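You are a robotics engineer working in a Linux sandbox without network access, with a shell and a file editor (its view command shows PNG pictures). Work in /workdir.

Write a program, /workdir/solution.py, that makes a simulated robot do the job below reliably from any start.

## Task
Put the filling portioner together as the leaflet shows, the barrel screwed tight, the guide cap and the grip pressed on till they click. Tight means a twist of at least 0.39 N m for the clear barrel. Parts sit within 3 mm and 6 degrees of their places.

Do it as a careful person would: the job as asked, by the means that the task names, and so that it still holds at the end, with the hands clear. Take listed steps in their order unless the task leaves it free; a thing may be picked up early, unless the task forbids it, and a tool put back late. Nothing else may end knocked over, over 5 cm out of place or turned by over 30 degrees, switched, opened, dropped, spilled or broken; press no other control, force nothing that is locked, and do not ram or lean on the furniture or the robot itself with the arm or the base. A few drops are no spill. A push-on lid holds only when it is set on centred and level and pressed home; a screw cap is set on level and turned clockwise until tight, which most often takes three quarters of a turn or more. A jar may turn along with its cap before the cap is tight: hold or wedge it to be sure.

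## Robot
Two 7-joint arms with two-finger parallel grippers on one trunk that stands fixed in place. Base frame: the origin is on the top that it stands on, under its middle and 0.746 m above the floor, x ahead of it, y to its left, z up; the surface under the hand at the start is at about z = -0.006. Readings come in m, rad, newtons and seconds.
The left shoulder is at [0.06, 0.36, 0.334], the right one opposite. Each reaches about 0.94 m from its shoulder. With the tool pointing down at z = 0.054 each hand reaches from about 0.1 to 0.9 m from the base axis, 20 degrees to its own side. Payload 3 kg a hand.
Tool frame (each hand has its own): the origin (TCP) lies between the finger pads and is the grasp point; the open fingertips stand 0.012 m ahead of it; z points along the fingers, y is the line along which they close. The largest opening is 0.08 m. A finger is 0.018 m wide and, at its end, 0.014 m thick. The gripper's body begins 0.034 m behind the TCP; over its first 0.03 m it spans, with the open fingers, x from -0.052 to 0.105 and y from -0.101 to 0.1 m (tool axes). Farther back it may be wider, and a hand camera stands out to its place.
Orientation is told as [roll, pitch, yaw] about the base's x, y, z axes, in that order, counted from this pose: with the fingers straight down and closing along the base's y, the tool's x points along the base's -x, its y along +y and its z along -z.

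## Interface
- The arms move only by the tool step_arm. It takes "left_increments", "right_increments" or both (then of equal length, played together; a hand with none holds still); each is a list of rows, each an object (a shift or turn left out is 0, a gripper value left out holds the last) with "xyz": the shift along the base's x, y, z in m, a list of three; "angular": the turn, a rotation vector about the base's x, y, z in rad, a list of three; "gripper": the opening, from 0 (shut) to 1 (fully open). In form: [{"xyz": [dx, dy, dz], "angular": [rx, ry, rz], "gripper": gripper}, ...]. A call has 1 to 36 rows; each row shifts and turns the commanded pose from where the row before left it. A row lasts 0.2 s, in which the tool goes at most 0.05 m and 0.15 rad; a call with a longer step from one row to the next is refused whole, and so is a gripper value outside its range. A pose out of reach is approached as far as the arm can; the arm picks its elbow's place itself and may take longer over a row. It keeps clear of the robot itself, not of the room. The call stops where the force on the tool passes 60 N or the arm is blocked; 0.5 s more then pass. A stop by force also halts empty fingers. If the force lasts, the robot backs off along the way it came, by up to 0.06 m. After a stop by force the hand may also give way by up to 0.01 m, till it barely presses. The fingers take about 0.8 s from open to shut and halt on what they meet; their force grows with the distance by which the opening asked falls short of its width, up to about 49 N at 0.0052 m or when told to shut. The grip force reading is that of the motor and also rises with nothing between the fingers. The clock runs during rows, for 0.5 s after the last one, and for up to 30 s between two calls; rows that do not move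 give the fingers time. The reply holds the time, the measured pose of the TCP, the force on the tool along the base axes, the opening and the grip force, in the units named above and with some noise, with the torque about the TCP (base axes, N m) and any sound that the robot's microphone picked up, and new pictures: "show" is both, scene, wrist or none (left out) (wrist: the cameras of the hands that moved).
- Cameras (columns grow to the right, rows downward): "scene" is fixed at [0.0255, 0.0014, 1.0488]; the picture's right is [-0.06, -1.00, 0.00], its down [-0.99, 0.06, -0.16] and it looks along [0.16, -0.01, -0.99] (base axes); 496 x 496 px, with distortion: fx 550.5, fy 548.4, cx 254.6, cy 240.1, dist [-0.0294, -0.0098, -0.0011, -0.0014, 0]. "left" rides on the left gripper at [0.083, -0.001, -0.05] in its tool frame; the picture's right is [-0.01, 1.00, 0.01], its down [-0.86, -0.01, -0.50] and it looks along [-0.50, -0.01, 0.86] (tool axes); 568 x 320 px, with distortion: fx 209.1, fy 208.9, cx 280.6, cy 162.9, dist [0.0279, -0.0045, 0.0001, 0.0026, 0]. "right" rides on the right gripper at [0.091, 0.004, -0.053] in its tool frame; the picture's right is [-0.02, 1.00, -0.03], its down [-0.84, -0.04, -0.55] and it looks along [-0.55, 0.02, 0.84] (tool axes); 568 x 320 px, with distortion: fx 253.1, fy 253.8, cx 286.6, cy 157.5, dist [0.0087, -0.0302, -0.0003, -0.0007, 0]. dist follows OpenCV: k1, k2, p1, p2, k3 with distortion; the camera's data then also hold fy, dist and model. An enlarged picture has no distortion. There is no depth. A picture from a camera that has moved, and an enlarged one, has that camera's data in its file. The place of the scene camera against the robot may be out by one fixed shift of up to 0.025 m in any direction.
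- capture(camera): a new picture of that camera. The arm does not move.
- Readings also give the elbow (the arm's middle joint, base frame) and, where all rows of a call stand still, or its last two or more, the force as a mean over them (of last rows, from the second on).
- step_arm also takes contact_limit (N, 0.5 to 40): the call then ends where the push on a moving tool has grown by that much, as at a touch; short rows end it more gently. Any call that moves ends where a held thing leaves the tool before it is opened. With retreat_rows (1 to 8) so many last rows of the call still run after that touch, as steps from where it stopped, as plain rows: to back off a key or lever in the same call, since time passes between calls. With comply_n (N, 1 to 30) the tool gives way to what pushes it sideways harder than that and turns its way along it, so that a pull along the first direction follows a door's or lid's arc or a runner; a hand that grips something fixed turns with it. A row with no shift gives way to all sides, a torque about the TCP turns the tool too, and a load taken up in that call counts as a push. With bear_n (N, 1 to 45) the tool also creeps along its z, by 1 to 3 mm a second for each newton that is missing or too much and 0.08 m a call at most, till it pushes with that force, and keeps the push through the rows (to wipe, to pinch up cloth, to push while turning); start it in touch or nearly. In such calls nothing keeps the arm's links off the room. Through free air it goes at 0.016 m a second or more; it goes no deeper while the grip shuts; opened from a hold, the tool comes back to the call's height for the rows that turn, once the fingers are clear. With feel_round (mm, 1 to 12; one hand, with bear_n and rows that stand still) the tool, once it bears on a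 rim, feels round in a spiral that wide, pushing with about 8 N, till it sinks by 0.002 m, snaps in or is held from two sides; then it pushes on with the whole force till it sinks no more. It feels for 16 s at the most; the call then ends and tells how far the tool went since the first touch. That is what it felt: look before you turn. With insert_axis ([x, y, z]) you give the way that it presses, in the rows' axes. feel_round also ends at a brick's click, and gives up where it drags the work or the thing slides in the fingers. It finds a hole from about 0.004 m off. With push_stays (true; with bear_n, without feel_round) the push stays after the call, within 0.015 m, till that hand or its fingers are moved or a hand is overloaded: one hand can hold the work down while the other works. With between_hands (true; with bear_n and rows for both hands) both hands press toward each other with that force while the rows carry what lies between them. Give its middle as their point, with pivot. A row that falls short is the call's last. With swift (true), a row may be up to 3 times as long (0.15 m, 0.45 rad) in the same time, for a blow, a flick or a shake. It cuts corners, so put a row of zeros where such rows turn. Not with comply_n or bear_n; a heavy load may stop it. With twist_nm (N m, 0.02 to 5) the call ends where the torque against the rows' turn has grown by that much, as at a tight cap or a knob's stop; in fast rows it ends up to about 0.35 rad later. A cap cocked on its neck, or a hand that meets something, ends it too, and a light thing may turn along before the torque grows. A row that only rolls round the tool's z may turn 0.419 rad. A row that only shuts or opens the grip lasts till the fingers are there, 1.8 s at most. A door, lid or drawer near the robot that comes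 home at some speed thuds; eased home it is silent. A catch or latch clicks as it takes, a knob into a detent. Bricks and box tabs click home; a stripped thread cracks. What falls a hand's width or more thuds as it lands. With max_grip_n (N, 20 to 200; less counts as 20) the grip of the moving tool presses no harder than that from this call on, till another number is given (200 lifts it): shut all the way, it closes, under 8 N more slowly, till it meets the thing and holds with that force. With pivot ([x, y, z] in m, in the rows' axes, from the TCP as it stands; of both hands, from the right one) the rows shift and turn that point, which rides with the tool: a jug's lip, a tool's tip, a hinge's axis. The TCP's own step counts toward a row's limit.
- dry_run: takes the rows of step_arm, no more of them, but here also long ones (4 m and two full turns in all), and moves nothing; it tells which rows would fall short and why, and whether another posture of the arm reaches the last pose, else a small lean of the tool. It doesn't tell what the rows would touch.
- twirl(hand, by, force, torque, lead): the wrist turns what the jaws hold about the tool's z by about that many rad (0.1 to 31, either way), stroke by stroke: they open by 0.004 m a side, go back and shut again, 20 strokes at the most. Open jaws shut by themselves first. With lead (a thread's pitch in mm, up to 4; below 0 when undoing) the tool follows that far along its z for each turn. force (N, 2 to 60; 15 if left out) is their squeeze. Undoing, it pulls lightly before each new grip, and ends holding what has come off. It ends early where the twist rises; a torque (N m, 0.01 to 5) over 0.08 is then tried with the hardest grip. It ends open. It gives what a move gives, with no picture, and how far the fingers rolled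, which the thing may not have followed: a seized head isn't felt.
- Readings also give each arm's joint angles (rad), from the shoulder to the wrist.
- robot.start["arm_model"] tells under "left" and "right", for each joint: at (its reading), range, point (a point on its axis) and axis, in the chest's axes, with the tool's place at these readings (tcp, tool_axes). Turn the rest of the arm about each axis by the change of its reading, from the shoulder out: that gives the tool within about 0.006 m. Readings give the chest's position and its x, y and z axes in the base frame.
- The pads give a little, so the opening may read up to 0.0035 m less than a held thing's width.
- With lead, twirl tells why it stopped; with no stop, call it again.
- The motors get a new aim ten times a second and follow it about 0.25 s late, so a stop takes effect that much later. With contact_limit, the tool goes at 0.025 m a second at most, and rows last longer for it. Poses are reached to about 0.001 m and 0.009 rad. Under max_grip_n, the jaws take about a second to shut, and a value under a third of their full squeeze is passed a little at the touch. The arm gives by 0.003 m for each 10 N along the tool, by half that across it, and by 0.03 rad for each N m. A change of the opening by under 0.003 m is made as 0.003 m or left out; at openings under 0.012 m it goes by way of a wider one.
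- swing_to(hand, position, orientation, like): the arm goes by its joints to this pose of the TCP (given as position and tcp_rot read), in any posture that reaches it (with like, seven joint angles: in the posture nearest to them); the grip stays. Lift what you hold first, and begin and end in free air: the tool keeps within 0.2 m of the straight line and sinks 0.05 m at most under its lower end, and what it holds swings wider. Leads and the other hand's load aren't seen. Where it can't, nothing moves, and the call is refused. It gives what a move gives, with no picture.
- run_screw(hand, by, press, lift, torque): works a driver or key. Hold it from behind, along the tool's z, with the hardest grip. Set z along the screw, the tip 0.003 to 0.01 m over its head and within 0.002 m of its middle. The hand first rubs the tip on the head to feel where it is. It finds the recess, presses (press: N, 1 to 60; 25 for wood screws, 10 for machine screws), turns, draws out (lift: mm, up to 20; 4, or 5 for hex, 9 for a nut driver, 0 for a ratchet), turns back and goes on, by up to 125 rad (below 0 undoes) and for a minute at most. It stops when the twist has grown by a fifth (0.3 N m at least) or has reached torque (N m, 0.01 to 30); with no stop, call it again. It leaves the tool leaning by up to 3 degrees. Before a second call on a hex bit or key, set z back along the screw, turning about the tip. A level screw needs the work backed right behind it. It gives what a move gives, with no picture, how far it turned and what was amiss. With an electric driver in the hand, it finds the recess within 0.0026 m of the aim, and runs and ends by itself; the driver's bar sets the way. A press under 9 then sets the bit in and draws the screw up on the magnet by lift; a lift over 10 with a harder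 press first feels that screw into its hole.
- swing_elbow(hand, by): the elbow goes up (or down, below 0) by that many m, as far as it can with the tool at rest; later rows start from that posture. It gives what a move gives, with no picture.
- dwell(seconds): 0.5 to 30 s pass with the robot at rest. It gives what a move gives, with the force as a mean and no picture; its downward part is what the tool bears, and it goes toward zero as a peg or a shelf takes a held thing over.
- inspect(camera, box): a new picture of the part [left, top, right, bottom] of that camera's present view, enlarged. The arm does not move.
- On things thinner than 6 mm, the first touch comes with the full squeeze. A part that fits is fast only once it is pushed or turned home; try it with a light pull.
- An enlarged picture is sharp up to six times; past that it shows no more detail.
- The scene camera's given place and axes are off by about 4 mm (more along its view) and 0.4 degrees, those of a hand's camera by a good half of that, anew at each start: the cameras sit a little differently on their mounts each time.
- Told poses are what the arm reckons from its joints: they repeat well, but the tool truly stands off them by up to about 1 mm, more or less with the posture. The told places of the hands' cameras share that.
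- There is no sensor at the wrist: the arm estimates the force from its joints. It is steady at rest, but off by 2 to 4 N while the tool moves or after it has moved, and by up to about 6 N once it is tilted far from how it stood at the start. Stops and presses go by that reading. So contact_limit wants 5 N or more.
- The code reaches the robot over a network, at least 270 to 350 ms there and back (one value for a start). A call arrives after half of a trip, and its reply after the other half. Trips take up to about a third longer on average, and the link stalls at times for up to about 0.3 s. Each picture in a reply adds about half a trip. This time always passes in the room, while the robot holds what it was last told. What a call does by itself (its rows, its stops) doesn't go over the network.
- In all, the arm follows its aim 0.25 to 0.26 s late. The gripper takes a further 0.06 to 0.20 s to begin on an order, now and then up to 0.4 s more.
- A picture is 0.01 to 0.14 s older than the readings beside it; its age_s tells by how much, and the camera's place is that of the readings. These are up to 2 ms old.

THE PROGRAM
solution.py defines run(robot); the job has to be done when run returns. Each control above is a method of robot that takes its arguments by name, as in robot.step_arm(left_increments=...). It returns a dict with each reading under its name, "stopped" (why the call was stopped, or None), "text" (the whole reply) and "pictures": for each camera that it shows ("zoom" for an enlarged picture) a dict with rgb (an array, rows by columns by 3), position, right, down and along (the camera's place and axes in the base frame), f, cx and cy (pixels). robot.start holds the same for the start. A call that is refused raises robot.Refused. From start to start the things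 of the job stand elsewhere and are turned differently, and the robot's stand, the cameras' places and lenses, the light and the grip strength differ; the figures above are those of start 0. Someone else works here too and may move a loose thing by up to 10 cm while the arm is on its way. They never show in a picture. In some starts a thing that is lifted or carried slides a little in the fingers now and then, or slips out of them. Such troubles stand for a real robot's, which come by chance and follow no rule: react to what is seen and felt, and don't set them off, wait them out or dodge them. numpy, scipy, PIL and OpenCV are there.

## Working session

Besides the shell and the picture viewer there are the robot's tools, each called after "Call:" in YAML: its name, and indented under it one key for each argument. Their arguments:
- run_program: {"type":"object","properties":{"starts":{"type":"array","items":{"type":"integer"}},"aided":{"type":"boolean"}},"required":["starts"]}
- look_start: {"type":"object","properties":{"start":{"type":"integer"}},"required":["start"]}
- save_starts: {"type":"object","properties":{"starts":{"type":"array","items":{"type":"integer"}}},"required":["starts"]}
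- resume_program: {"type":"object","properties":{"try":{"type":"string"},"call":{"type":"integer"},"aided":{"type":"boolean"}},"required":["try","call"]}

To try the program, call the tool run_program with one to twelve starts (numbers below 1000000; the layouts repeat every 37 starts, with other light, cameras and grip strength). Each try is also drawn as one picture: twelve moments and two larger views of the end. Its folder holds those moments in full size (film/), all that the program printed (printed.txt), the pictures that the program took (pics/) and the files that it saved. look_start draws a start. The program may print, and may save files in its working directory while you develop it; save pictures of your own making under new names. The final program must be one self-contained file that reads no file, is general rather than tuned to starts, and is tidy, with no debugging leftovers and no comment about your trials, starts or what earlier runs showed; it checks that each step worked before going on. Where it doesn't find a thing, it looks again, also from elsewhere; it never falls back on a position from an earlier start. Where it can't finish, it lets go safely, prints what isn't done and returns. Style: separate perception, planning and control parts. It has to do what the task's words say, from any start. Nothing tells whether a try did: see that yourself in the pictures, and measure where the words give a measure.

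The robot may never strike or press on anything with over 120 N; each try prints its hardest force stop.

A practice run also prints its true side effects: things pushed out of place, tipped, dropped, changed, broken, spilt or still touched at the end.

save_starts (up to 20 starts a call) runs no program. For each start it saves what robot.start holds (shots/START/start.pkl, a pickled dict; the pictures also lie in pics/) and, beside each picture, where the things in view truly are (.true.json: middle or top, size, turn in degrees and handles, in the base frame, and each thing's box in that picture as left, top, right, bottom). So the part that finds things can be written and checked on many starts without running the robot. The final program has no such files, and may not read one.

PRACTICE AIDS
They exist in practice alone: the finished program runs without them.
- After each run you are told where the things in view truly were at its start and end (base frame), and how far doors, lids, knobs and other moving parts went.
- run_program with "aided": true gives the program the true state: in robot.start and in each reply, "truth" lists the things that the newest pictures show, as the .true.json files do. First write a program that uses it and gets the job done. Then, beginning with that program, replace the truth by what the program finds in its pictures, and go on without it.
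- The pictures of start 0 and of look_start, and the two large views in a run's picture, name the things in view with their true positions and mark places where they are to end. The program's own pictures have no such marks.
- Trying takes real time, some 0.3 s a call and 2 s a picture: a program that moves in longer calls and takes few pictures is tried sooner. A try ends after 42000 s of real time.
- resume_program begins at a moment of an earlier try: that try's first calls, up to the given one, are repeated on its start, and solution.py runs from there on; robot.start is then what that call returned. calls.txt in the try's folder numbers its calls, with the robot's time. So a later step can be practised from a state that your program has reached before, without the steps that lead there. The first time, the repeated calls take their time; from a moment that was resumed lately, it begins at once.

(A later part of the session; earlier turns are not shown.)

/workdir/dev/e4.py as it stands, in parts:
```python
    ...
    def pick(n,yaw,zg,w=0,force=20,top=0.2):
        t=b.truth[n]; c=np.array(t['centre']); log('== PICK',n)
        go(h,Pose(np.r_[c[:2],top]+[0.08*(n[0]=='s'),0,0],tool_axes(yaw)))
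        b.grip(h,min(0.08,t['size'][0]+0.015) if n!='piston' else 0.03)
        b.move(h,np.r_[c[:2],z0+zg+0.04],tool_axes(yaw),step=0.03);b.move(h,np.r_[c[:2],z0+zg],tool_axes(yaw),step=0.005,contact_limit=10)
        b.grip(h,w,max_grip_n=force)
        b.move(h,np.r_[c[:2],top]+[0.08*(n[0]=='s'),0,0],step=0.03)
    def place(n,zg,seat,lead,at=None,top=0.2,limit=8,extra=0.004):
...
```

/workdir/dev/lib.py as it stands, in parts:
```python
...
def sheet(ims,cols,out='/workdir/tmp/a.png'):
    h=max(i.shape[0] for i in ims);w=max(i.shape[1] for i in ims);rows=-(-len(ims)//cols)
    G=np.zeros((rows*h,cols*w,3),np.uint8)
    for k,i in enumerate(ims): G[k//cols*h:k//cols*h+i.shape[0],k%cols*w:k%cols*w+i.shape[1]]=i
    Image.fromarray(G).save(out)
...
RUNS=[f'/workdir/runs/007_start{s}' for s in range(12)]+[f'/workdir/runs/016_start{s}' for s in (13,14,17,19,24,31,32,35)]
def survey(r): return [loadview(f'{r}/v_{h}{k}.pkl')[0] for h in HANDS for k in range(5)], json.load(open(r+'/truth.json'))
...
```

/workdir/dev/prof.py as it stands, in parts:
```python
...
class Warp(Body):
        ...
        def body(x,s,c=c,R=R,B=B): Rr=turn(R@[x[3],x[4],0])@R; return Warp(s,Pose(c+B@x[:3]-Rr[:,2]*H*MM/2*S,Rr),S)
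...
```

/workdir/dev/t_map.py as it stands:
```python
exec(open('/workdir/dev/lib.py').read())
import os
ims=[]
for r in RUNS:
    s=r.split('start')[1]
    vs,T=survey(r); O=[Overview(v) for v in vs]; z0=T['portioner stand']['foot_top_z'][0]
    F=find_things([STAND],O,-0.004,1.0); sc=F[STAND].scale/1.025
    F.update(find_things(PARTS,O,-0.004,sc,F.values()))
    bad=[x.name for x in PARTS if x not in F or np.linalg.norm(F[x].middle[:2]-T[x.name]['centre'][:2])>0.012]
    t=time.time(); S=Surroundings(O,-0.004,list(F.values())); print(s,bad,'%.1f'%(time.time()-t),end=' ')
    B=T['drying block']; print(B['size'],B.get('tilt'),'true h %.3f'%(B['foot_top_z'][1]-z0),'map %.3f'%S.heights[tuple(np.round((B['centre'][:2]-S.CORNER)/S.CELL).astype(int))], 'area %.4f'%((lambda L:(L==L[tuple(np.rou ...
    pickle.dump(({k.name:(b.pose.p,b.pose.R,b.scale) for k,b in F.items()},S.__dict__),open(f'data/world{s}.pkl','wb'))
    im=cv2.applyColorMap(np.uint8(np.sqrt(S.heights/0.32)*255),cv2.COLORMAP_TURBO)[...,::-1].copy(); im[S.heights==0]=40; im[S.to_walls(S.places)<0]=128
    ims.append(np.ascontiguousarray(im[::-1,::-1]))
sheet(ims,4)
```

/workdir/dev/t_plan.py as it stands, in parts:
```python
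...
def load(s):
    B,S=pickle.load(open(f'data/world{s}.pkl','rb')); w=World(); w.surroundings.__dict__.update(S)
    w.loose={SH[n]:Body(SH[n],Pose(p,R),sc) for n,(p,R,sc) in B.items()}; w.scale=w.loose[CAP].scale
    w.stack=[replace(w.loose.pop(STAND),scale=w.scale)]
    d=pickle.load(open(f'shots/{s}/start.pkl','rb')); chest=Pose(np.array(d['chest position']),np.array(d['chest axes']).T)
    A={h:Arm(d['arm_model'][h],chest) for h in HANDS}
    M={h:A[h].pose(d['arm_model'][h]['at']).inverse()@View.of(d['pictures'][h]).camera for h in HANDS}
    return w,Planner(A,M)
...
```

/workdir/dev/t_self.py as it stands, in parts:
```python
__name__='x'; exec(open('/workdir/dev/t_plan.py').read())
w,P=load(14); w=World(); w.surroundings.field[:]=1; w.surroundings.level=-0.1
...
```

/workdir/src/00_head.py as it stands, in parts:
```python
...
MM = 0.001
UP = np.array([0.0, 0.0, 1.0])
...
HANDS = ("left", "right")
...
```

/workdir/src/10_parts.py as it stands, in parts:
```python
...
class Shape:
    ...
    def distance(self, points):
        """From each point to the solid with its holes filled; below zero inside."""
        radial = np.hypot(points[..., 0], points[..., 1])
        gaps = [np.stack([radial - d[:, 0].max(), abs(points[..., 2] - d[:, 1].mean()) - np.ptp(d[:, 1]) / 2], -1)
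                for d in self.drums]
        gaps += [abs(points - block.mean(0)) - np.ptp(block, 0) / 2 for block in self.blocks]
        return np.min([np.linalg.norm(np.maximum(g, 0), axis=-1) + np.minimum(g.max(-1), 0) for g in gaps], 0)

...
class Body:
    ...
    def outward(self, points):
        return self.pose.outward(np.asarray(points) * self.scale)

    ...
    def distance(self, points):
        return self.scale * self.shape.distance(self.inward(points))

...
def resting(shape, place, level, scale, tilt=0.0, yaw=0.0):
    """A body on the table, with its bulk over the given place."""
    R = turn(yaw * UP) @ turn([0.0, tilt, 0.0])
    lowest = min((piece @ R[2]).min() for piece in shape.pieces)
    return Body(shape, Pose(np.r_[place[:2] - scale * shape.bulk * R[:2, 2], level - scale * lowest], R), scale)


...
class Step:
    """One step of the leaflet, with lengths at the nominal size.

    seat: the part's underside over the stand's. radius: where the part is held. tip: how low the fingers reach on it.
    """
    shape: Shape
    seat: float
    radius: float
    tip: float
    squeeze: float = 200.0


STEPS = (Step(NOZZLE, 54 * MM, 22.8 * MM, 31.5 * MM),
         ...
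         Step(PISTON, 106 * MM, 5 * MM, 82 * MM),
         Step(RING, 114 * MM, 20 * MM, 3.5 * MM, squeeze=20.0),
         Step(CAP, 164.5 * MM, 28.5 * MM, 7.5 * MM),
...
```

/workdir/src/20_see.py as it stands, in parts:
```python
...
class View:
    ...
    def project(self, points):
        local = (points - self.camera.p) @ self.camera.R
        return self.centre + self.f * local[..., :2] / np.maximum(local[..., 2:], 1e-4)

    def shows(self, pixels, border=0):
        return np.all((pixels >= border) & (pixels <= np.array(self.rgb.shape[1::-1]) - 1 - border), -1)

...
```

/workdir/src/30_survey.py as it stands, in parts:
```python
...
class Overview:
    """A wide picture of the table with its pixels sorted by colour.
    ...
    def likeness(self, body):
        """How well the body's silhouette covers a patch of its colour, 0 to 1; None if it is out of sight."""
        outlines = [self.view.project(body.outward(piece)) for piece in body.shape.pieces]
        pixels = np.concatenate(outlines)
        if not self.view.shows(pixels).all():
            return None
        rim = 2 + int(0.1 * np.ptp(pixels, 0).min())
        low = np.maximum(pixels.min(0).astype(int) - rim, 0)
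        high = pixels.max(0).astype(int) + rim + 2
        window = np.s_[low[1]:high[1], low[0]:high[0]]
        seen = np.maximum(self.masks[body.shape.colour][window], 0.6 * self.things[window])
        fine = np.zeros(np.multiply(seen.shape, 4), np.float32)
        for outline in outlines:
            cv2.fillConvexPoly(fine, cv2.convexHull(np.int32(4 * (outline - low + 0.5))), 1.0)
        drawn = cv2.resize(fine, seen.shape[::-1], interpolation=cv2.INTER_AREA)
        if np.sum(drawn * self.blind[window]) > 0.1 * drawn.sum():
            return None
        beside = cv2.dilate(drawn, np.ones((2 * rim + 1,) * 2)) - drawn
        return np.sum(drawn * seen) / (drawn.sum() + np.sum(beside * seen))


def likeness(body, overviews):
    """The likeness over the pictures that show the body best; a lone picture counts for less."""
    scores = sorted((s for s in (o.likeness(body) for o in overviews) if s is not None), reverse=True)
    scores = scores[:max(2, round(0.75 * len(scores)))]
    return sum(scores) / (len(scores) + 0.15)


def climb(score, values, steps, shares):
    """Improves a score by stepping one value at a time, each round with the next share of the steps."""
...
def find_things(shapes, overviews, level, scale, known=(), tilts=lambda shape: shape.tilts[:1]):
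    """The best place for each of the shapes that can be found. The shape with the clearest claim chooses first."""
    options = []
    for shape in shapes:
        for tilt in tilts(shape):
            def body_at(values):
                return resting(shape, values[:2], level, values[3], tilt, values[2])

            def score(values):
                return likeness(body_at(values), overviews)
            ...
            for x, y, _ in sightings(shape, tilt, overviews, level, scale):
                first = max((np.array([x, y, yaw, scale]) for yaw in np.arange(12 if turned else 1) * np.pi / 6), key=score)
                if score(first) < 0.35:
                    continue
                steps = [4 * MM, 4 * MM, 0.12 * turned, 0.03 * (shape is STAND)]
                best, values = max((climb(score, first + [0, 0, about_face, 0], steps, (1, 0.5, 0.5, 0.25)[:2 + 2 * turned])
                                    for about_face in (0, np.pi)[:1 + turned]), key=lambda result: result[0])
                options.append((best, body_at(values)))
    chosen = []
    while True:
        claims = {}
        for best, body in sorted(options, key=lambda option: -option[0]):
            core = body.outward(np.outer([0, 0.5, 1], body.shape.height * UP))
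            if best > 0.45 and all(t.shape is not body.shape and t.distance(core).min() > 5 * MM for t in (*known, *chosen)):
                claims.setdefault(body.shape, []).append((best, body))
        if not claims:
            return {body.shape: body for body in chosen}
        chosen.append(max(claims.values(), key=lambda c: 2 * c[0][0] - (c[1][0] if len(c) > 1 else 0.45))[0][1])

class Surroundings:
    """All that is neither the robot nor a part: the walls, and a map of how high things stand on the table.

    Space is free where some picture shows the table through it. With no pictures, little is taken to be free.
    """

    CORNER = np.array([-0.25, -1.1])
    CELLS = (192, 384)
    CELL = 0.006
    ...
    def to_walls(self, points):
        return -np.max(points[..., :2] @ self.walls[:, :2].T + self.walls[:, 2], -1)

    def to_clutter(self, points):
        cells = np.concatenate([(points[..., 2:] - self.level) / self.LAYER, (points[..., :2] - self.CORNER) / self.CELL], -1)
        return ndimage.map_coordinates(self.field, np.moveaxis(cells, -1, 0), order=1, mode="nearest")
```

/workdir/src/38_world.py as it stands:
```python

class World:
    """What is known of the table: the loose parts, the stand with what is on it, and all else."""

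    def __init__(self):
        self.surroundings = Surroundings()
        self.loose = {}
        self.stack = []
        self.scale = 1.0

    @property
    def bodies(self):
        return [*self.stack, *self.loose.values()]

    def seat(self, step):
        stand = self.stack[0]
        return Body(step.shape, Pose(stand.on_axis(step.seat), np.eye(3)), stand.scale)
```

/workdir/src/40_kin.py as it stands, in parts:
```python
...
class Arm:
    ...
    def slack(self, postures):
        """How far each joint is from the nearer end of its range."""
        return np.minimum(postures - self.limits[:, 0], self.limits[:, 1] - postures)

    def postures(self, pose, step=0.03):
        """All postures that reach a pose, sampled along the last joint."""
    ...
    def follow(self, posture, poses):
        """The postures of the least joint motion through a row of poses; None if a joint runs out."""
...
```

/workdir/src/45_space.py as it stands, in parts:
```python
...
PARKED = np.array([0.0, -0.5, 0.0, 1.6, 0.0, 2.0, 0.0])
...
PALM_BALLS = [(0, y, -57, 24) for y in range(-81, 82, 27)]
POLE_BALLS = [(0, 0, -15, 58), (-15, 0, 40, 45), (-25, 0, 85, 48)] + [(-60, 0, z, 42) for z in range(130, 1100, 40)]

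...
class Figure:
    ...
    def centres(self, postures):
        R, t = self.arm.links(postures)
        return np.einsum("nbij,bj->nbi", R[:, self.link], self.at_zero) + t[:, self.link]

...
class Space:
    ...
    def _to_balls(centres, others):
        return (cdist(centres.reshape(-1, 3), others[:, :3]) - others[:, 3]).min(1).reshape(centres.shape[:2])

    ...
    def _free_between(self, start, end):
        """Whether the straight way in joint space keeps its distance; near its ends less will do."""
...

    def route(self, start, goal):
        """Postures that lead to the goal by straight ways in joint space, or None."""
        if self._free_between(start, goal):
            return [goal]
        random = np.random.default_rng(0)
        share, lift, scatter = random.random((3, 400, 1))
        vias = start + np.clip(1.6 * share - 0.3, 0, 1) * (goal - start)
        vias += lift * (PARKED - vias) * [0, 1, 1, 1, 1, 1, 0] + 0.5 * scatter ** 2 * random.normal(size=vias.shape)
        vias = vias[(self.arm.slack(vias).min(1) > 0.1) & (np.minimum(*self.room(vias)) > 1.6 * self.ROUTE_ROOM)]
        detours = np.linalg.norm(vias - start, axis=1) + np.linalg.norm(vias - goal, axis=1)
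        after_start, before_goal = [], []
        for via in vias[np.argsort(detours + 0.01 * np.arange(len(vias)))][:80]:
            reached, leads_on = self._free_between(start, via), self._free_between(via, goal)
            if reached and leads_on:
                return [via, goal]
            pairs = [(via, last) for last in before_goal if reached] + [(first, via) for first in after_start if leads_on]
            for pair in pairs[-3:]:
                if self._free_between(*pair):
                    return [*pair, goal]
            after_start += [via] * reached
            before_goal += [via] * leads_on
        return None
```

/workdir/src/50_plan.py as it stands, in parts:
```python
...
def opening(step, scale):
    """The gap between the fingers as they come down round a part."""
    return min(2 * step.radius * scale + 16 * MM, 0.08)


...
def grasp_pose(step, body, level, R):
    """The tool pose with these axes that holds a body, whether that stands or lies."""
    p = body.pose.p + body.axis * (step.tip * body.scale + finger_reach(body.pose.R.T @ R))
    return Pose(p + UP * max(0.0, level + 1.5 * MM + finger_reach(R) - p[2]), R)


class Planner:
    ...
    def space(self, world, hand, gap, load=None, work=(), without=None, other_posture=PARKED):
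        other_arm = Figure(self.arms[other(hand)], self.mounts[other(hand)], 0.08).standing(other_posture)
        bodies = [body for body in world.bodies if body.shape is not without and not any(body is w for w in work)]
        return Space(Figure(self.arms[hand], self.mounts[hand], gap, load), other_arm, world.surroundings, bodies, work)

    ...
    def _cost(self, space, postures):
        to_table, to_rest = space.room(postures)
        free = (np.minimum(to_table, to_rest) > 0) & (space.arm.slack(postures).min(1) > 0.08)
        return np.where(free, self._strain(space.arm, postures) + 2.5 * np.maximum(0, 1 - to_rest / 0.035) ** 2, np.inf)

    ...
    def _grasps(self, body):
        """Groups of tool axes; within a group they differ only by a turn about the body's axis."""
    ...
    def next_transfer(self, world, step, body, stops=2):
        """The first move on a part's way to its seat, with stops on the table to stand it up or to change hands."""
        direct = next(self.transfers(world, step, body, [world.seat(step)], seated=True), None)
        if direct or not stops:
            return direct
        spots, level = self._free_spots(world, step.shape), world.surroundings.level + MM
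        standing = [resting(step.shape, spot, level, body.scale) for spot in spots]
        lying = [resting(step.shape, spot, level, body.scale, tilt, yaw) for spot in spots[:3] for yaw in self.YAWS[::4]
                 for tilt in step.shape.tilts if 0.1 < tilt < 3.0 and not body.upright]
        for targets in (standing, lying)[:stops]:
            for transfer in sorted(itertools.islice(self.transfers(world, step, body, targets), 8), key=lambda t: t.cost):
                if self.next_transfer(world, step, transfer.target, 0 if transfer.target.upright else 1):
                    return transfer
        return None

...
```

```bash
cd /workdir && python3 - <<'E'
s=open('src/30_survey.py').read()
s=s.replace('''0.6 * self.things[window])
''','''0.6 * self.things[window])
        if body.shape.starts[:, 0].min() == 0:
            seen[self.table[window]] = 0
''')
open('src/30_survey.py','w').write(s)
E
cat > tmp/t.py <<'E'
exec(open('/workdir/dev/lib.py').read())
for r in RUNS[5:10]:
    vs,T=survey(r); O=[Overview(v) for v in vs]; sc=T['piston']['size'][2]/0.107
    for n in ('white seal ring','piston','steel nozzle'):
        print(r[-2:],n[:6],[(sh.name[:5],round(climb(lambda v:likeness(resting(sh,v,-0.004,sc),O),T[n]['centre'][:2],[.004,.004],(1,.5))[0],2)) for sh in (SEAL,PISTON,NOZZLE)])
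vs,T=survey(RUNS[7]); O=[Overview(v) for v in vs]; ims=[]
for n in ('white seal ring','piston'):
  for o in O:
    u=o.view.project(np.array(T[n]['centre']))
    if o.view.shows(u,5):
        f=lambda a:cv2.resize(cv2.getRectSubPix(np.ascontiguousarray(a),(50,50),tuple(np.round(u))),None,fx=3,fy=3,interpolation=0)
        ims.append(np.vstack([f(o.view.rgb),f(np.uint8(np.dstack([o.masks['white'],o.table,o.things]))*255)]))
sheet(ims,8)
E
python3 tmp/t.py
```

```text
t5 white  [('white', np.float64(0.86)), ('pisto', np.float64(0.55)), ('steel', np.float64(0.57))]
t5 piston [('white', np.float64(0.73)), ('pisto', np.float64(0.75)), ('steel', np.float64(0.53))]
t5 steel  [('white', np.float64(0.5)), ('pisto', np.float64(0.47)), ('steel', np.float64(0.85))]
t6 white  [('white', np.float64(0.75)), ('pisto', 0.0), ('steel', np.float64(0.62))]
t6 piston [('white', np.float64(0.72)), ('pisto', np.float64(0.68)), ('steel', np.float64(0.5))]
t6 steel  [('white', np.float64(0.6)), ('pisto', np.float64(0.48)), ('steel', np.float64(0.74))]
t7 white  [('white', np.float64(0.76)), ('pisto', np.float64(0.59)), ('steel', np.float64(0.57))]
t7 piston [('white', np.float64(0.77)), ('pisto', np.float64(0.75)), ('steel', np.float64(0.54))]
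t7 steel  [('white', np.float64(0.52)), ('pisto', np.float64(0.47)), ('steel', np.float64(0.79))]
t8 white  [('white', np.float64(0.83)), ('pisto', np.float64(0.52)), ('steel', np.float64(0.51))]
t8 piston [('white', np.float64(0.7)), ('pisto', np.float64(0.69)), ('steel', np.float64(0.59))]
t8 steel  [('white', np.float64(0.61)), ('pisto', np.float64(0.51)), ('steel', np.float64(0.74))]
t9 white  [('white', np.float64(0.88)), ('pisto', np.float64(0.6)), ('steel', np.float64(0.5))]
t9 piston [('white', np.float64(0.69)), ('pisto', np.float64(0.7)), ('steel', np.float64(0.43))]
t9 steel  [('white', np.float64(0.5)), ('pisto', np.float64(0.48)), ('steel', np.float64(0.83))]
```

View /workdir/tmp/a.png

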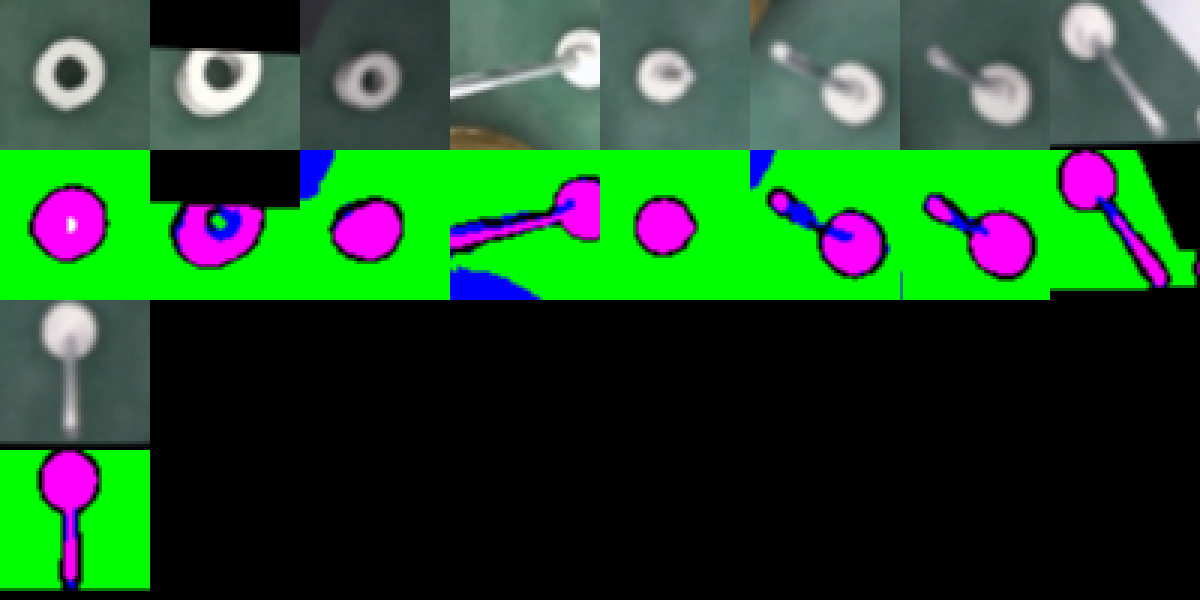

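```bash
cd /workdir && python3 - <<'E'
s=open('src/30_survey.py').read()
s=s.replace('''        if body.shape.starts[:, 0].min() == 0:
            seen[self.table[window]] = 0
''','')
old=s[s.index("    chosen = []\n"):s.index("class Surroundings")]
new='''    return assign(options, known)


def assign(options, known):
    """From (likeness, body) pairs, one body of each shape at each place. The clearest claim goes first."""
    def clash(a, b):
        return a.distance(b.outward(np.outer([0, 0.5, 1], b.shape.height * UP))).min() < 5 * MM

    def claim(option):
        rivals = [score for score, body in options if body.shape is option[1].shape and not clash(option[1], body)]
        return 2 * option[0] - max(rivals, default=0.45)

    chosen = []
    while options := [(score, body) for score, body in options if score > 0.45
                      and not any(taken.shape is body.shape or clash(taken, body) for taken in (*known, *chosen))]:
        chosen.append(max(options, key=claim)[1])
    return {body.shape: body for body in chosen}


'''
s=s.replace(old,new).replace(" The shape with the clearest claim chooses first.","")
open('src/30_survey.py','w').write(s)

s=open('src/45_space.py').read()
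s=s.replace("POLE_BALLS = [(0, 0, -15, 58), (-15, 0, 40, 45), (-25, 0, 85, 48)] + [(-60, 0, z, 42)","POLE_BALLS = [(0, 0, -15, 55), (-20, 0, 40, 42), (-28, 0, 85, 44)] + [(-60, 0, z, 35)")
old=s[s.index("    def route("):]
new='''    def _way_out(self, posture, random):
        """Short steps from a posture toward open space."""
        way = [posture]
        while len(way) < 10:
            tries = way[-1] + np.linspace(0, 0.11, 100)[:, None] * random.normal(size=(100, 7))
            room = np.minimum(*self.room(tries)) - np.maximum(0.08 - self.arm.slack(tries).min(1), 0)
            if room[0] > 0.08 or room.argmax() == 0 or not self._free_between(way[-1], tries[room.argmax()]):
                break
            way.append(tries[room.argmax()])
        return way

    def _bridge(self, start, goal, random):
        """Up to two postures that link two others, or None."""
        if self._free_between(start, goal):
            return []
        share, lift, scatter = random.random((3, 400, 1))
        vias = start + np.clip(1.6 * share - 0.3, 0, 1) * (goal - start)
        vias += lift * (PARKED - vias) * [0, 1, 1, 1, 1, 1, 0] + 0.5 * scatter ** 2 * random.normal(size=vias.shape)
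        vias = vias[(self.arm.slack(vias).min(1) > 0.1) & (np.minimum(*self.room(vias)) > 1.6 * self.ROUTE_ROOM)]
        detours = np.linalg.norm(vias - start, axis=1) + np.linalg.norm(vias - goal, axis=1)
        after_start, before_goal = [], []
        for via in vias[np.argsort(detours + 0.01 * np.arange(len(vias)))][:80]:
            reached, leads_on = self._free_between(start, via), self._free_between(via, goal)
            if reached and leads_on:
                return [via]
            pairs = [[via, last] for last in before_goal if reached] + [[first, via] for first in after_start if leads_on]
            for pair in pairs[-3:]:
                if self._free_between(*pair):
                    return pair
            after_start += [via] * reached
            before_goal += [via] * leads_on
        return None

    def route(self, start, goal):
        """Postures that lead to the goal by straight ways in joint space, or None."""
        if self._free_between(start, goal):
            return [goal]
        random = np.random.default_rng(0)
        leaving, arriving = self._way_out(start, random), self._way_out(goal, random)
        bridge = self._bridge(leaving[-1], arriving[-1], random)
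        if bridge is None:
            return None
        route, ahead = [start], leaving[1:] + bridge + arriving[::-1]
        while ahead:
            k = next((k for k in range(len(ahead) - 1, 0, -1) if self._free_between(route[-1], ahead[k])), 0)
            route, ahead = route + [ahead[k]], ahead[k + 1:]
        return route[1:]

'''
s=s.replace(old,new)
open('src/45_space.py','w').write(s)

s=open('src/10_parts.py').read()
s=s.replace('''    squeeze: float = 200.0
''','''    squeeze: float = 200.0
    fall: float = 0.0
''').replace("3.5 * MM, squeeze=20.0)","3.5 * MM, squeeze=20.0, fall=55.5 * MM)")
s=s.replace('''how low the fingers reach on it.
''','''how low the fingers reach on it.
    squeeze: the grip's limit in newtons. fall: how far it slides down by itself, where the fingers can't follow.
''')
open('src/10_parts.py','w').write(s)
s=open('src/50_plan.py').read()
s=s.replace("[world.seat(step)], seated=True)","[world.seat(step, step.fall)], seated=True)")
s=s.replace("2.5 * np.maximum(0, 1 - to_rest / 0.035) ** 2","3 * np.exp(-abs(to_rest) / 0.007)")
open('src/50_plan.py','w').write(s)
s=open('src/38_world.py').read()
s=s.replace("def seat(self, step):","def seat(self, step, above=0.0):").replace("(step.seat)","(step.seat + above)")
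open('src/38_world.py','w').write(s)
E
python3 dev/t_map.py | cut -c1-40 | grep -v '\[\]'; python3 dev/t_plan.py
```

```text
0 11s/1 noz:L-0.2,-0.2(1.6)+ val:R rin:L bar:R(1.0)R-0.1,1.5(1.8)++L scr2.4(0.3) pis:L(1.0) rin:L0.2,0.2(1.2) cap:L sle:L-0.4,-0.4(1.6)++ gri:R
1 13s/0 noz:R val:R rin:L0.4,0.4(1.9) bar:L(1.8)+R0.8,-0.8(1.1)L scr2.4(0.3) pis:R rin:L+ cap:R sle:R+ gri:L0.4,0.4(1.8)
2 5s/1 noz:R+ val:R(1.6) rin:L0.4,0.4(1.3) bar:NONE[0.446 0.194] scr2.4(0.4) pis:R+ rin:R cap:R+ sle:L gri:R++
3 6s/1 noz:R val:L-0.2,-0.2(2.3)+ rin:R++ bar:NONE[0.345 0.286] scr2.4(0.9) pis:R+ rin:L-0.2,-0.2(1.3) cap:L0.2,0.2(1.2)+ sle:R+ gri:R+
4 6s/1 noz:L val:L0.2,0.2 rin:L++ bar:L0.6,-1.0(1.4)+++L scr2.4(0.3) pis:R+ rin:R-0.2,-0.2(1.8)++ cap:R sle:R gri:R+
5 14s/1 noz:L0.4,0.4(1.4) val:L-0.2,-0.2(1.2) rin:R bar:L-0.3,-0.3(2.0)L-0.3,1.3(1.3)++++R scr2.4(0.3) pis:L rin:L(1.2)+ cap:L sle:R gri:L
6 6s/0 noz:L0.2,0.2(1.9) val:L-0.2,-0.2(2.4) rin:L-0.2,-0.2(1.4)+ bar:NONE[0.473 0.558] scr2.4(2.0) pis:L-0.2,-0.2(1.2) rin:NONE[0.098 0.483] cap:L0.4,0.4(1.4) sle:L0.4,0.4(1.4) gri:L0.4,0.4(1.4)
7 16s/2 noz:R++ val:R rin:L0.6,0.6(2.8)+ bar:L0.2,0.2+++L-0.3,1.3(1.3)+R scr2.4(0.4) pis:L0.4,0.4(1.5) rin:R(1.0)+ cap:R(1.2)+ sle:R0.2,0.2(1.1)+ gri:R-0.2,-0.2(1.7)!NOROUTE!NOROUTE
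8 11s/3 noz:R0.4,0.4(2.1) val:L rin:R0.2,0.2(1.1) bar:R0.0,1.5(2.0)+++L scr2.4(0.4) pis:L0.4,0.4(1.5) rin:R0.6,0.6(3.5)!NOROUTE!NOROUTE cap:L(1.2)++ sle:L0.2,0.2(1.0) gri:L-0.4,-0.4(2.0)!NOROUTE!NOROUTE
9 6s/1 noz:L val:L rin:L bar:R0.0,1.5(3.4)++L scr2.4(0.3) pis:R rin:L0.6,0.6(3.5)+ cap:R0.4,0.4(1.8)+ sle:L++ gri:NONE[0.18  0.284]
10 5s/0 noz:R val:L rin:R-0.2,-0.2 bar:L0.0,1.5(4.8)+R scr2.4(0.3) pis:L rin:L(1.2)+ cap:R(1.1) sle:R+ gri:L
11 7s/1 noz:L+ val:L rin:L bar:R-0.1,-0.1(1.7)+R0.0,1.5(2.6)++L+ scr2.4(0.4) pis:L rin:L cap:L sle:L+ gri:L-0.2,-0.2(1.0)
13 17s/3 noz:R0.4,0.4(1.9) val:L0.2,0.2(1.1) rin:L++ bar:R0.2,0.2R0.6,-1.0(1.5)L scr2.4(0.5) pis:L rin:R0.6,0.6(2.8)!NOROUTE!NOROUTE cap:L0.2,0.2(1.7)+++ sle:L-0.2,-0.2(3.3)+ gri:L
14 11s/1 noz:L val:R rin:R bar:L-0.3,-0.3(1.6)++L0.6,-1.0(1.3)L scr2.4(0.3) pis:R-0.4,-0.4(2.0)++ rin:R0.2,0.2(1.2)++ cap:L+ sle:L-0.4,-0.4(2.6)++++ gri:R+
17 11s/1 noz:R val:L rin:L+ bar:R-0.5,-0.5(3.4)R0.6,-1.0(1.6)++L+ scr2.4(0.4) pis:L++ rin:NONE[ 0.047 -0.249] cap:R sle:R+ gri:L
19 5s/1 noz:R0.2,0.2(2.2) val:L rin:R0.6,0.6(2.5)+ bar:NONE[0.355 0.229] scr2.4(0.5) pis:L+ rin:R(1.3)+++ cap:L sle:L gri:L
24 9s/3 noz:R-0.2,-0.2(1.8)+ val:L0.2,0.2(1.9) rin:L++ bar:L0.0,1.5(3.2)+R!NOROUTE!NOROUTE scr2.4(0.5) pis:R!NOROUTE!NOROUTE rin:NONE[-0.001 -0.083] cap:L sle:R+++ gri:L+
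31 7s/1 noz:L val:R rin:L+++ bar:L0.8,-0.8(1.0)+++L scr2.4(0.4) pis:R rin:R++ cap:R+ sle:R gri:R+
32 11s/1 noz:R val:R rin:NONE[0.173 0.355] bar:R-0.3,-0.3(1.7)+L0.0,1.5(2.1)++R scr2.4(0.5) pis:L-0.2,-0.2(1.1) rin:L-0.4,-0.4(4.3)+ cap:L sle:L gri:L-0.2,-0.2(1.2)
35 10s/1 noz:R val:R rin:L-0.2,-0.2(1.7)++ bar:L-0.5,-0.5(2.9)++R0.6,-1.0(1.4)+L scr2.4(0.3) pis:R rin:L cap:L0.2,0.2(1.3) sle:L-0.2,-0.2(1.2) gri:L-0.2,-0.2(1.2)
```

```bash
cd /workdir && cat > dev/diag.py <<'E'
__name__='x'; exec(open('/workdir/dev/t_plan.py').read())
def why(sp,q=None,pose=None):
    F=sp.figure
    if q is not None: c=F.centres([q]); r=F.radii; names=[f'L{l+1}' for l in F.link]
    else: c=pose.outward(F.on_tool[:,:3])[None]; r=F.on_tool[:,3]; names=['']*len(r)
    n=len(F.on_tool); names[-n:]=(['hand']*5+['back','cam','brk']+['palm']*7+['jaw']*n)[:n]
    D={'wall':sp.surroundings.to_walls(c),'clut':sp.surroundings.to_clutter(c),'fixed':sp._to_balls(c,sp.fixed)-.004,'own':sp._to_balls(c,sp.own)-.004,'table':c[...,2]-sp.surroundings.level+.003}
    D['own'][:,:-n]=1
    for b in sp.bodies: D[b.shape.name]=b.distance(c)
    for b in sp.work: d=b.distance(c); d[:,-F.jaw_count:]=1; D['W'+b.shape.name]=d
    o=sorted((round(float((d[0]-1.1*r-.003).min())*1000),k,names[(d[0]-1.1*r).argmin()]) for k,d in D.items())
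    return [x for x in o if x[0]<15 and x[1:]!=('table','jaw')]
def pickdiag(s,shape,upto=None,top=4):
    w,P=load(s); step=[x for x in STEPS if x.shape is shape][0]
    for x in STEPS[:STEPS.index(step)]: del w.loose[x.shape]; w.stack.append(w.seat(x))
    b=w.loose[shape]; print('---',s,shape.name,b.middle,b.axis); res=[]
    for h in HANDS:
        sp=P.space(w,h,opening(step,b.scale),work=[b],without=shape)
        for g in P._grasps(b):
            for R in g:
                pose=grasp_pose(step,b,w.surroundings.level,R); Q=sp.arm.postures(pose,0.05); Q=Q[sp.arm.slack(Q).min(1)>0.08]
                if len(Q)==0: continue
                rm=sp.room(Q); rm=np.where(rm[0]>0,rm[1],np.minimum(*rm)); res.append((rm.max(),h,round(np.arctan2(-R[0,1],R[1,1]),2),round(np.arcsin(R[2,0]),2),sp,Q[rm.argmax()]))
    for r in sorted(res,key=lambda r:-r[0])[:top]: print('%.0f'%(r[0]*1000),*r[1:4],why(r[4],r[5]),r[5].round(1))
E
cat > tmp/t.py <<'E'
exec(open('/workdir/dev/diag.py').read())
for s,sh in [(2,BARREL),(3,BARREL),(6,BARREL),(19,BARREL),(6,RING),(9,GRIP),(17,RING),(24,RING),(32,SEAL),(0,NOZZLE),(1,SEAL)]: pickdiag(s,sh)
for s,sh in [(7,GRIP),(24,PISTON),(8,GRIP),(13,RING)]:
    w,P=load(s); step=[x for x in STEPS if x.shape is sh][0]
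    for x in STEPS[:STEPS.index(step)]: del w.loose[x.shape]; w.stack.append(w.seat(x))
    T=P.next_transfer(w,step,w.loose[sh]); print(s,T.pick.hand,w.loose[sh].middle,T.pick.posture,T.place.posture,why(P.space(w,T.pick.hand,0.08),T.pick.posture),why(P.space(w,T.pick.hand,0.08),PARKED))
E
python3 tmp/t.py
```

```text
--- 2 clear barrel [0.446 0.194 0.026] [ 0.208 -0.976 -0.065]
-10 left 1.78 -0.45 [(-10, 'clut', 'palm'), (-10, 'stand', 'palm'), (-5, 'fixed', 'L3'), (14, 'Wclear barrel', 'hand')] [-1.3 -1.1  2.   2.3  0.9  0.9  1.8]
-10 right 1.78 -0.45 [(-10, 'clut', 'palm'), (-10, 'stand', 'palm'), (14, 'Wclear barrel', 'hand')] [ 1.3  0.8 -0.4  1.8  1.3  0.6 -1.9]
-13 left -1.36 0.6 [(-13, 'clut', 'palm'), (-10, 'fixed', 'L3'), (-2, 'stand', 'palm'), (6, 'piston', 'L5'), (13, 'Wclear barrel', 'hand')] [ 1.8  1.2 -1.1  2.2  0.8  1.1 -1.2]
-13 right -1.36 0.6 [(-13, 'clut', 'palm'), (-2, 'stand', 'palm'), (13, 'Wclear barrel', 'hand')] [0.2 0.9 0.7 2.  0.3 0.1 1.7]
--- 3 clear barrel [0.345 0.286 0.026] [-0.06  -0.996 -0.065]
-10 left -1.63 -0.45 [(-10, 'clut', 'palm'), (3, 'Wclear barrel', 'hand'), (13, 'table', 'cam')] [-1.7 -0.5  2.1  2.8  1.7  0.9 -2.8]
-10 right -1.63 -0.45 [(-10, 'clut', 'palm'), (2, 'Wclear barrel', 'brk')] [ 0.7  1.6  1.3  0.9 -1.4  1.8 -3.1]
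-11 left -1.63 -0.3 [(-11, 'clut', 'palm'), (7, 'Wclear barrel', 'brk')] [-1.7 -0.4  2.2  2.8  1.7  0.6 -2.7]
-11 right -1.63 -0.3 [(-11, 'clut', 'palm'), (2, 'Wclear barrel', 'cam')] [ 0.5  1.6  1.4  1.2 -1.5  1.7 -3. ]
--- 6 clear barrel [0.473 0.558 0.024] [ 0.179  0.982 -0.065]
-8 left 1.39 -0.45 [(-8, 'clut', 'palm'), (5, 'Wclear barrel', 'hand'), (5, 'stand', 'hand'), (7, 'piston', 'L5'), (10, 'table', 'cam')] [-2.  -1.5  2.   2.4  1.8  0.8  0.2]
-8 left 1.39 -0.15 [(-8, 'clut', 'palm'), (7, 'Wclear barrel', 'cam')] [-2.   1.6  1.3  2.4 -1.9  1.5  1.9]
-8 left -1.75 0.2 [(-8, 'clut', 'palm'), (1, 'Wclear barrel', 'back')] [-1.9  1.6  1.3  2.4 -2.   1.5 -1.2]
-8 left 1.39 -0.3 [(-8, 'clut', 'palm'), (11, 'Wclear barrel', 'brk')] [-1.9  1.6  1.3  2.4 -2.1  1.5  2. ]
--- 19 clear barrel [0.355 0.229 0.024] [ 0.03  -0.997 -0.065]
-7 left 1.6 0.0 [(-7, 'clut', 'palm'), (10, 'Wclear barrel', 'back'), (11, 'wall', 'L4')] [ 2.1 -0.9 -2.   2.7 -1.6  0.7 -3.1]
-7 left -1.54 0.0 [(-7, 'clut', 'palm'), (13, 'Wclear barrel', 'cam')] [-0.1  0.6  0.8  2.5  1.9 -0.5 -2.9]
-7 right 1.6 0.0 [(-7, 'clut', 'palm'), (7, 'fixed', 'L3'), (10, 'Wclear barrel', 'back')] [-1.5 -0.9  2.6  1.8  0.7  0.7 -0.9]
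-7 right -1.54 0.0 [(-7, 'clut', 'palm'), (14, 'Wclear barrel', 'cam')] [-2.5 -0.8 -2.7  1.8 -0.6  0.6 -3.3]
--- 6 blue piston ring [0.098 0.483 0.   ] [0. 0. 1.]
10 left -1.57 -0.4 [(10, 'own', 'back')] [ 1.4 -0.6 -2.7  2.7  2.7 -0.3  0.7]
10 left -1.83 -0.4 [(10, 'own', 'back'), (13, 'red piston grip', 'cam')] [ 1.2 -0.7 -2.3  2.8  2.1 -0.5  1.3]
5 left -1.31 -0.4 [(5, 'own', 'palm')] [ 1.2 -0.6 -2.7  2.7  2.8 -0.3  0.8]
1 left -2.62 -0.4 [(1, 'own', 'palm')] [ 2.6 -0.6  2.6  2.7 -2.8 -0.3 -0.8]
--- 9 red piston grip [0.18  0.284 0.011] [0. 0. 1.]
-0 right 1.83 -0.4 [(0, 'clut', 'palm'), (12, 'fixed', 'palm')] [-2.6 -1.1 -2.3  1.9 -1.3  0.4  0.3]
-0 left 1.83 -0.4 [(0, 'clut', 'palm'), (12, 'own', 'palm')] [ 1.7  0.8 -1.   2.8 -2.1 -0.5 -1.7]
-1 left 2.09 -0.2 [(-1, 'clut', 'cam'), (10, 'own', 'back')] [ 0.7  0.3  0.3  3.   2.1 -0.1  1.1]
-1 right 2.09 -0.2 [(-1, 'clut', 'cam'), (10, 'fixed', 'back')] [-2.2 -0.8 -2.7  1.9 -0.4  0.4 -0.5]
--- 17 blue piston ring [ 0.047 -0.249  0.001] [0. 0. 1.]
-7 right -1.83 -0.4 [(-7, 'own', 'back')] [-1.1 -0.7  2.4  2.9 -1.9 -0.5 -1.2]
-7 left -1.83 -0.4 [(-7, 'fixed', 'back')] [ 0.9  0.9  0.6  2.  -1.5  0.2  0.8]
-8 left -1.31 -0.4 [(-8, 'fixed', 'back')] [-0.3 -1.4  2.   2.   1.9  0.8 -0.6]
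-8 left -1.57 -0.4 [(-8, 'fixed', 'back')] [-0.3 -1.5  1.9  2.   2.   1.  -0.9]
--- 24 blue piston ring [-0.001 -0.083  0.   ] [0. 0. 1.]
6 right 1.31 -0.4 [(6, 'fixed', 'back')] [-1.8 -0.3 -2.8  2.8 -2.5  0.4 -3.4]
6 right 1.57 -0.4 [(6, 'fixed', 'back')] [-1.9 -0.3 -2.7  2.8 -2.7  0.4 -3.5]
6 right 1.83 -0.4 [(6, 'fixed', 'back')] [-2.8 -0.6 -2.2  2.8 -2.6  0.5  2. ]
3 left 1.83 -0.4 [(3, 'fixed', 'L5')] [ 0.4  1.4  1.2  2.2 -1.2  1.4 -2. ]
--- 32 white seal ring [0.173 0.355 0.001] [0. 0. 1.]
-6 right -2.88 -0.4 [(-6, 'fixed', 'back')] [ 0.7  1.6  1.3  1.  -1.1  1.4 -1.7]
-6 left -2.88 -0.4 [(-6, 'own', 'back')] [-0.7  0.6  0.8  2.8  2.2 -0.4  1.3]
-6 right 2.88 -0.4 [(-6, 'fixed', 'back')] [ 0.7  1.4  1.   1.4 -0.7  0.9 -1.3]
-6 left 2.88 -0.4 [(-6, 'own', 'back')] [-0.4  0.6  0.7  2.9  2.  -0.4  1.2]
--- 0 steel nozzle [ 0.234 -0.364  0.015] [0. 0. 1.]
38 right -2.62 -0.4 [] [-2.4 -0.6  2.5  2.6 -2.8 -0.5 -0.8]
38 left -2.62 -0.4 [] [ 0.5  1.5  1.2  1.3 -1.1  1.  -1. ]
36 right 0.79 0.6 [] [-1.6  1.1  1.3  2.9 -1.4  1.5  0.5]
36 left 0.79 0.6 [] [ 0.6  1.2  0.8  1.5 -0.2  0.5  2. ]
--- 1 white seal ring [0.261 0.496 0.001] [0. 0. 1.]
43 left -1.31 -0.4 [] [ 1.   1.2 -1.2  2.9  1.8  1.5 -3.2]
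40 left 1.83 0.4 [] [ 1.1  1.6 -1.2  2.9  2.   1.9  0.1]
39 left -1.31 -0.2 [] [-0.4  0.5 -0.6  2.8 -1.7 -0.4 -0.6]
38 left -1.05 -0.2 [] [-0.4  0.5 -0.6  2.9 -1.4 -0.5 -0.6]
7 right [0.068 0.068 0.013] [ 0.132  0.696  1.324  2.4   -0.769  0.931 -2.145] [ 1.238  0.014 -0.005  2.038  0.09   1.271 -2.729] [] []
24 right [0.377 0.362 0.046] [ 1.167  0.992 -0.022  0.894  0.019  1.255  0.103] [ 1.034  0.386  0.013  1.574 -0.005  1.181  0.001] [] []
8 left [ 0.044 -0.183  0.013] [ 0.458  0.461  0.89   2.511 -0.823  0.077 -0.037] [ 1.144  0.096  0.015  1.926  0.042  1.518 -3.041] [] []
13 right [-0.044 -0.136  0.001] [ 2.319 -0.076  0.135  2.889 -0.662  0.823 -0.373] [ 0.576 -0.272  0.023  2.409  0.047  1.603  0.059] [] []
```

```bash
cd /workdir && cat > tmp/t.py <<'E'
exec(open('/workdir/dev/diag.py').read())
for s,sh in [(7,GRIP),(24,PISTON),(8,GRIP),(13,RING)]:
    w,P=load(s); step=[x for x in STEPS if x.shape is sh][0]
    for x in STEPS[:STEPS.index(step)]: del w.loose[x.shape]; w.stack.append(w.seat(x))
    T=P.next_transfer(w,step,w.loose[sh]); sp=P.space(w,T.pick.hand,0.08); q=T.pick.posture
    print(s,sp.room(np.array([PARKED,q])), len(sp._way_out(q,np.random.default_rng(0))), sp.route(PARKED,q))
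    print(np.minimum(*sp.room(np.linspace(q,PARKED,15))))
E
python3 tmp/t.py
```

```text
7 (array([0.097, 0.097]), array([0.18 , 0.027])) 6 None
[ 0.027 -0.028 -0.04  -0.005  0.075  0.072  0.045  0.032  0.09   0.097  0.097  0.097  0.097  0.097  0.097]
24 (array([0.097, 0.097]), array([0.07 , 0.022])) 1 None
[0.022 0.02  0.021 0.024 0.027 0.031 0.035 0.039 0.044 0.049 0.055 0.06  0.066 0.07  0.07 ]
8 (array([0.097, 0.097]), array([0.075, 0.032])) 4 None
[ 0.032  0.003 -0.013 -0.015  0.026  0.067  0.048  0.078  0.077  0.077  0.076  0.076  0.075  0.075  0.075]
13 (array([0.097, 0.09 ]), array([0.16 , 0.057])) 2 None
[ 0.057 -0.01  -0.053 -0.078 -0.069 -0.057  0.002  0.06   0.097  0.097  0.097  0.097  0.097  0.097  0.097]
```

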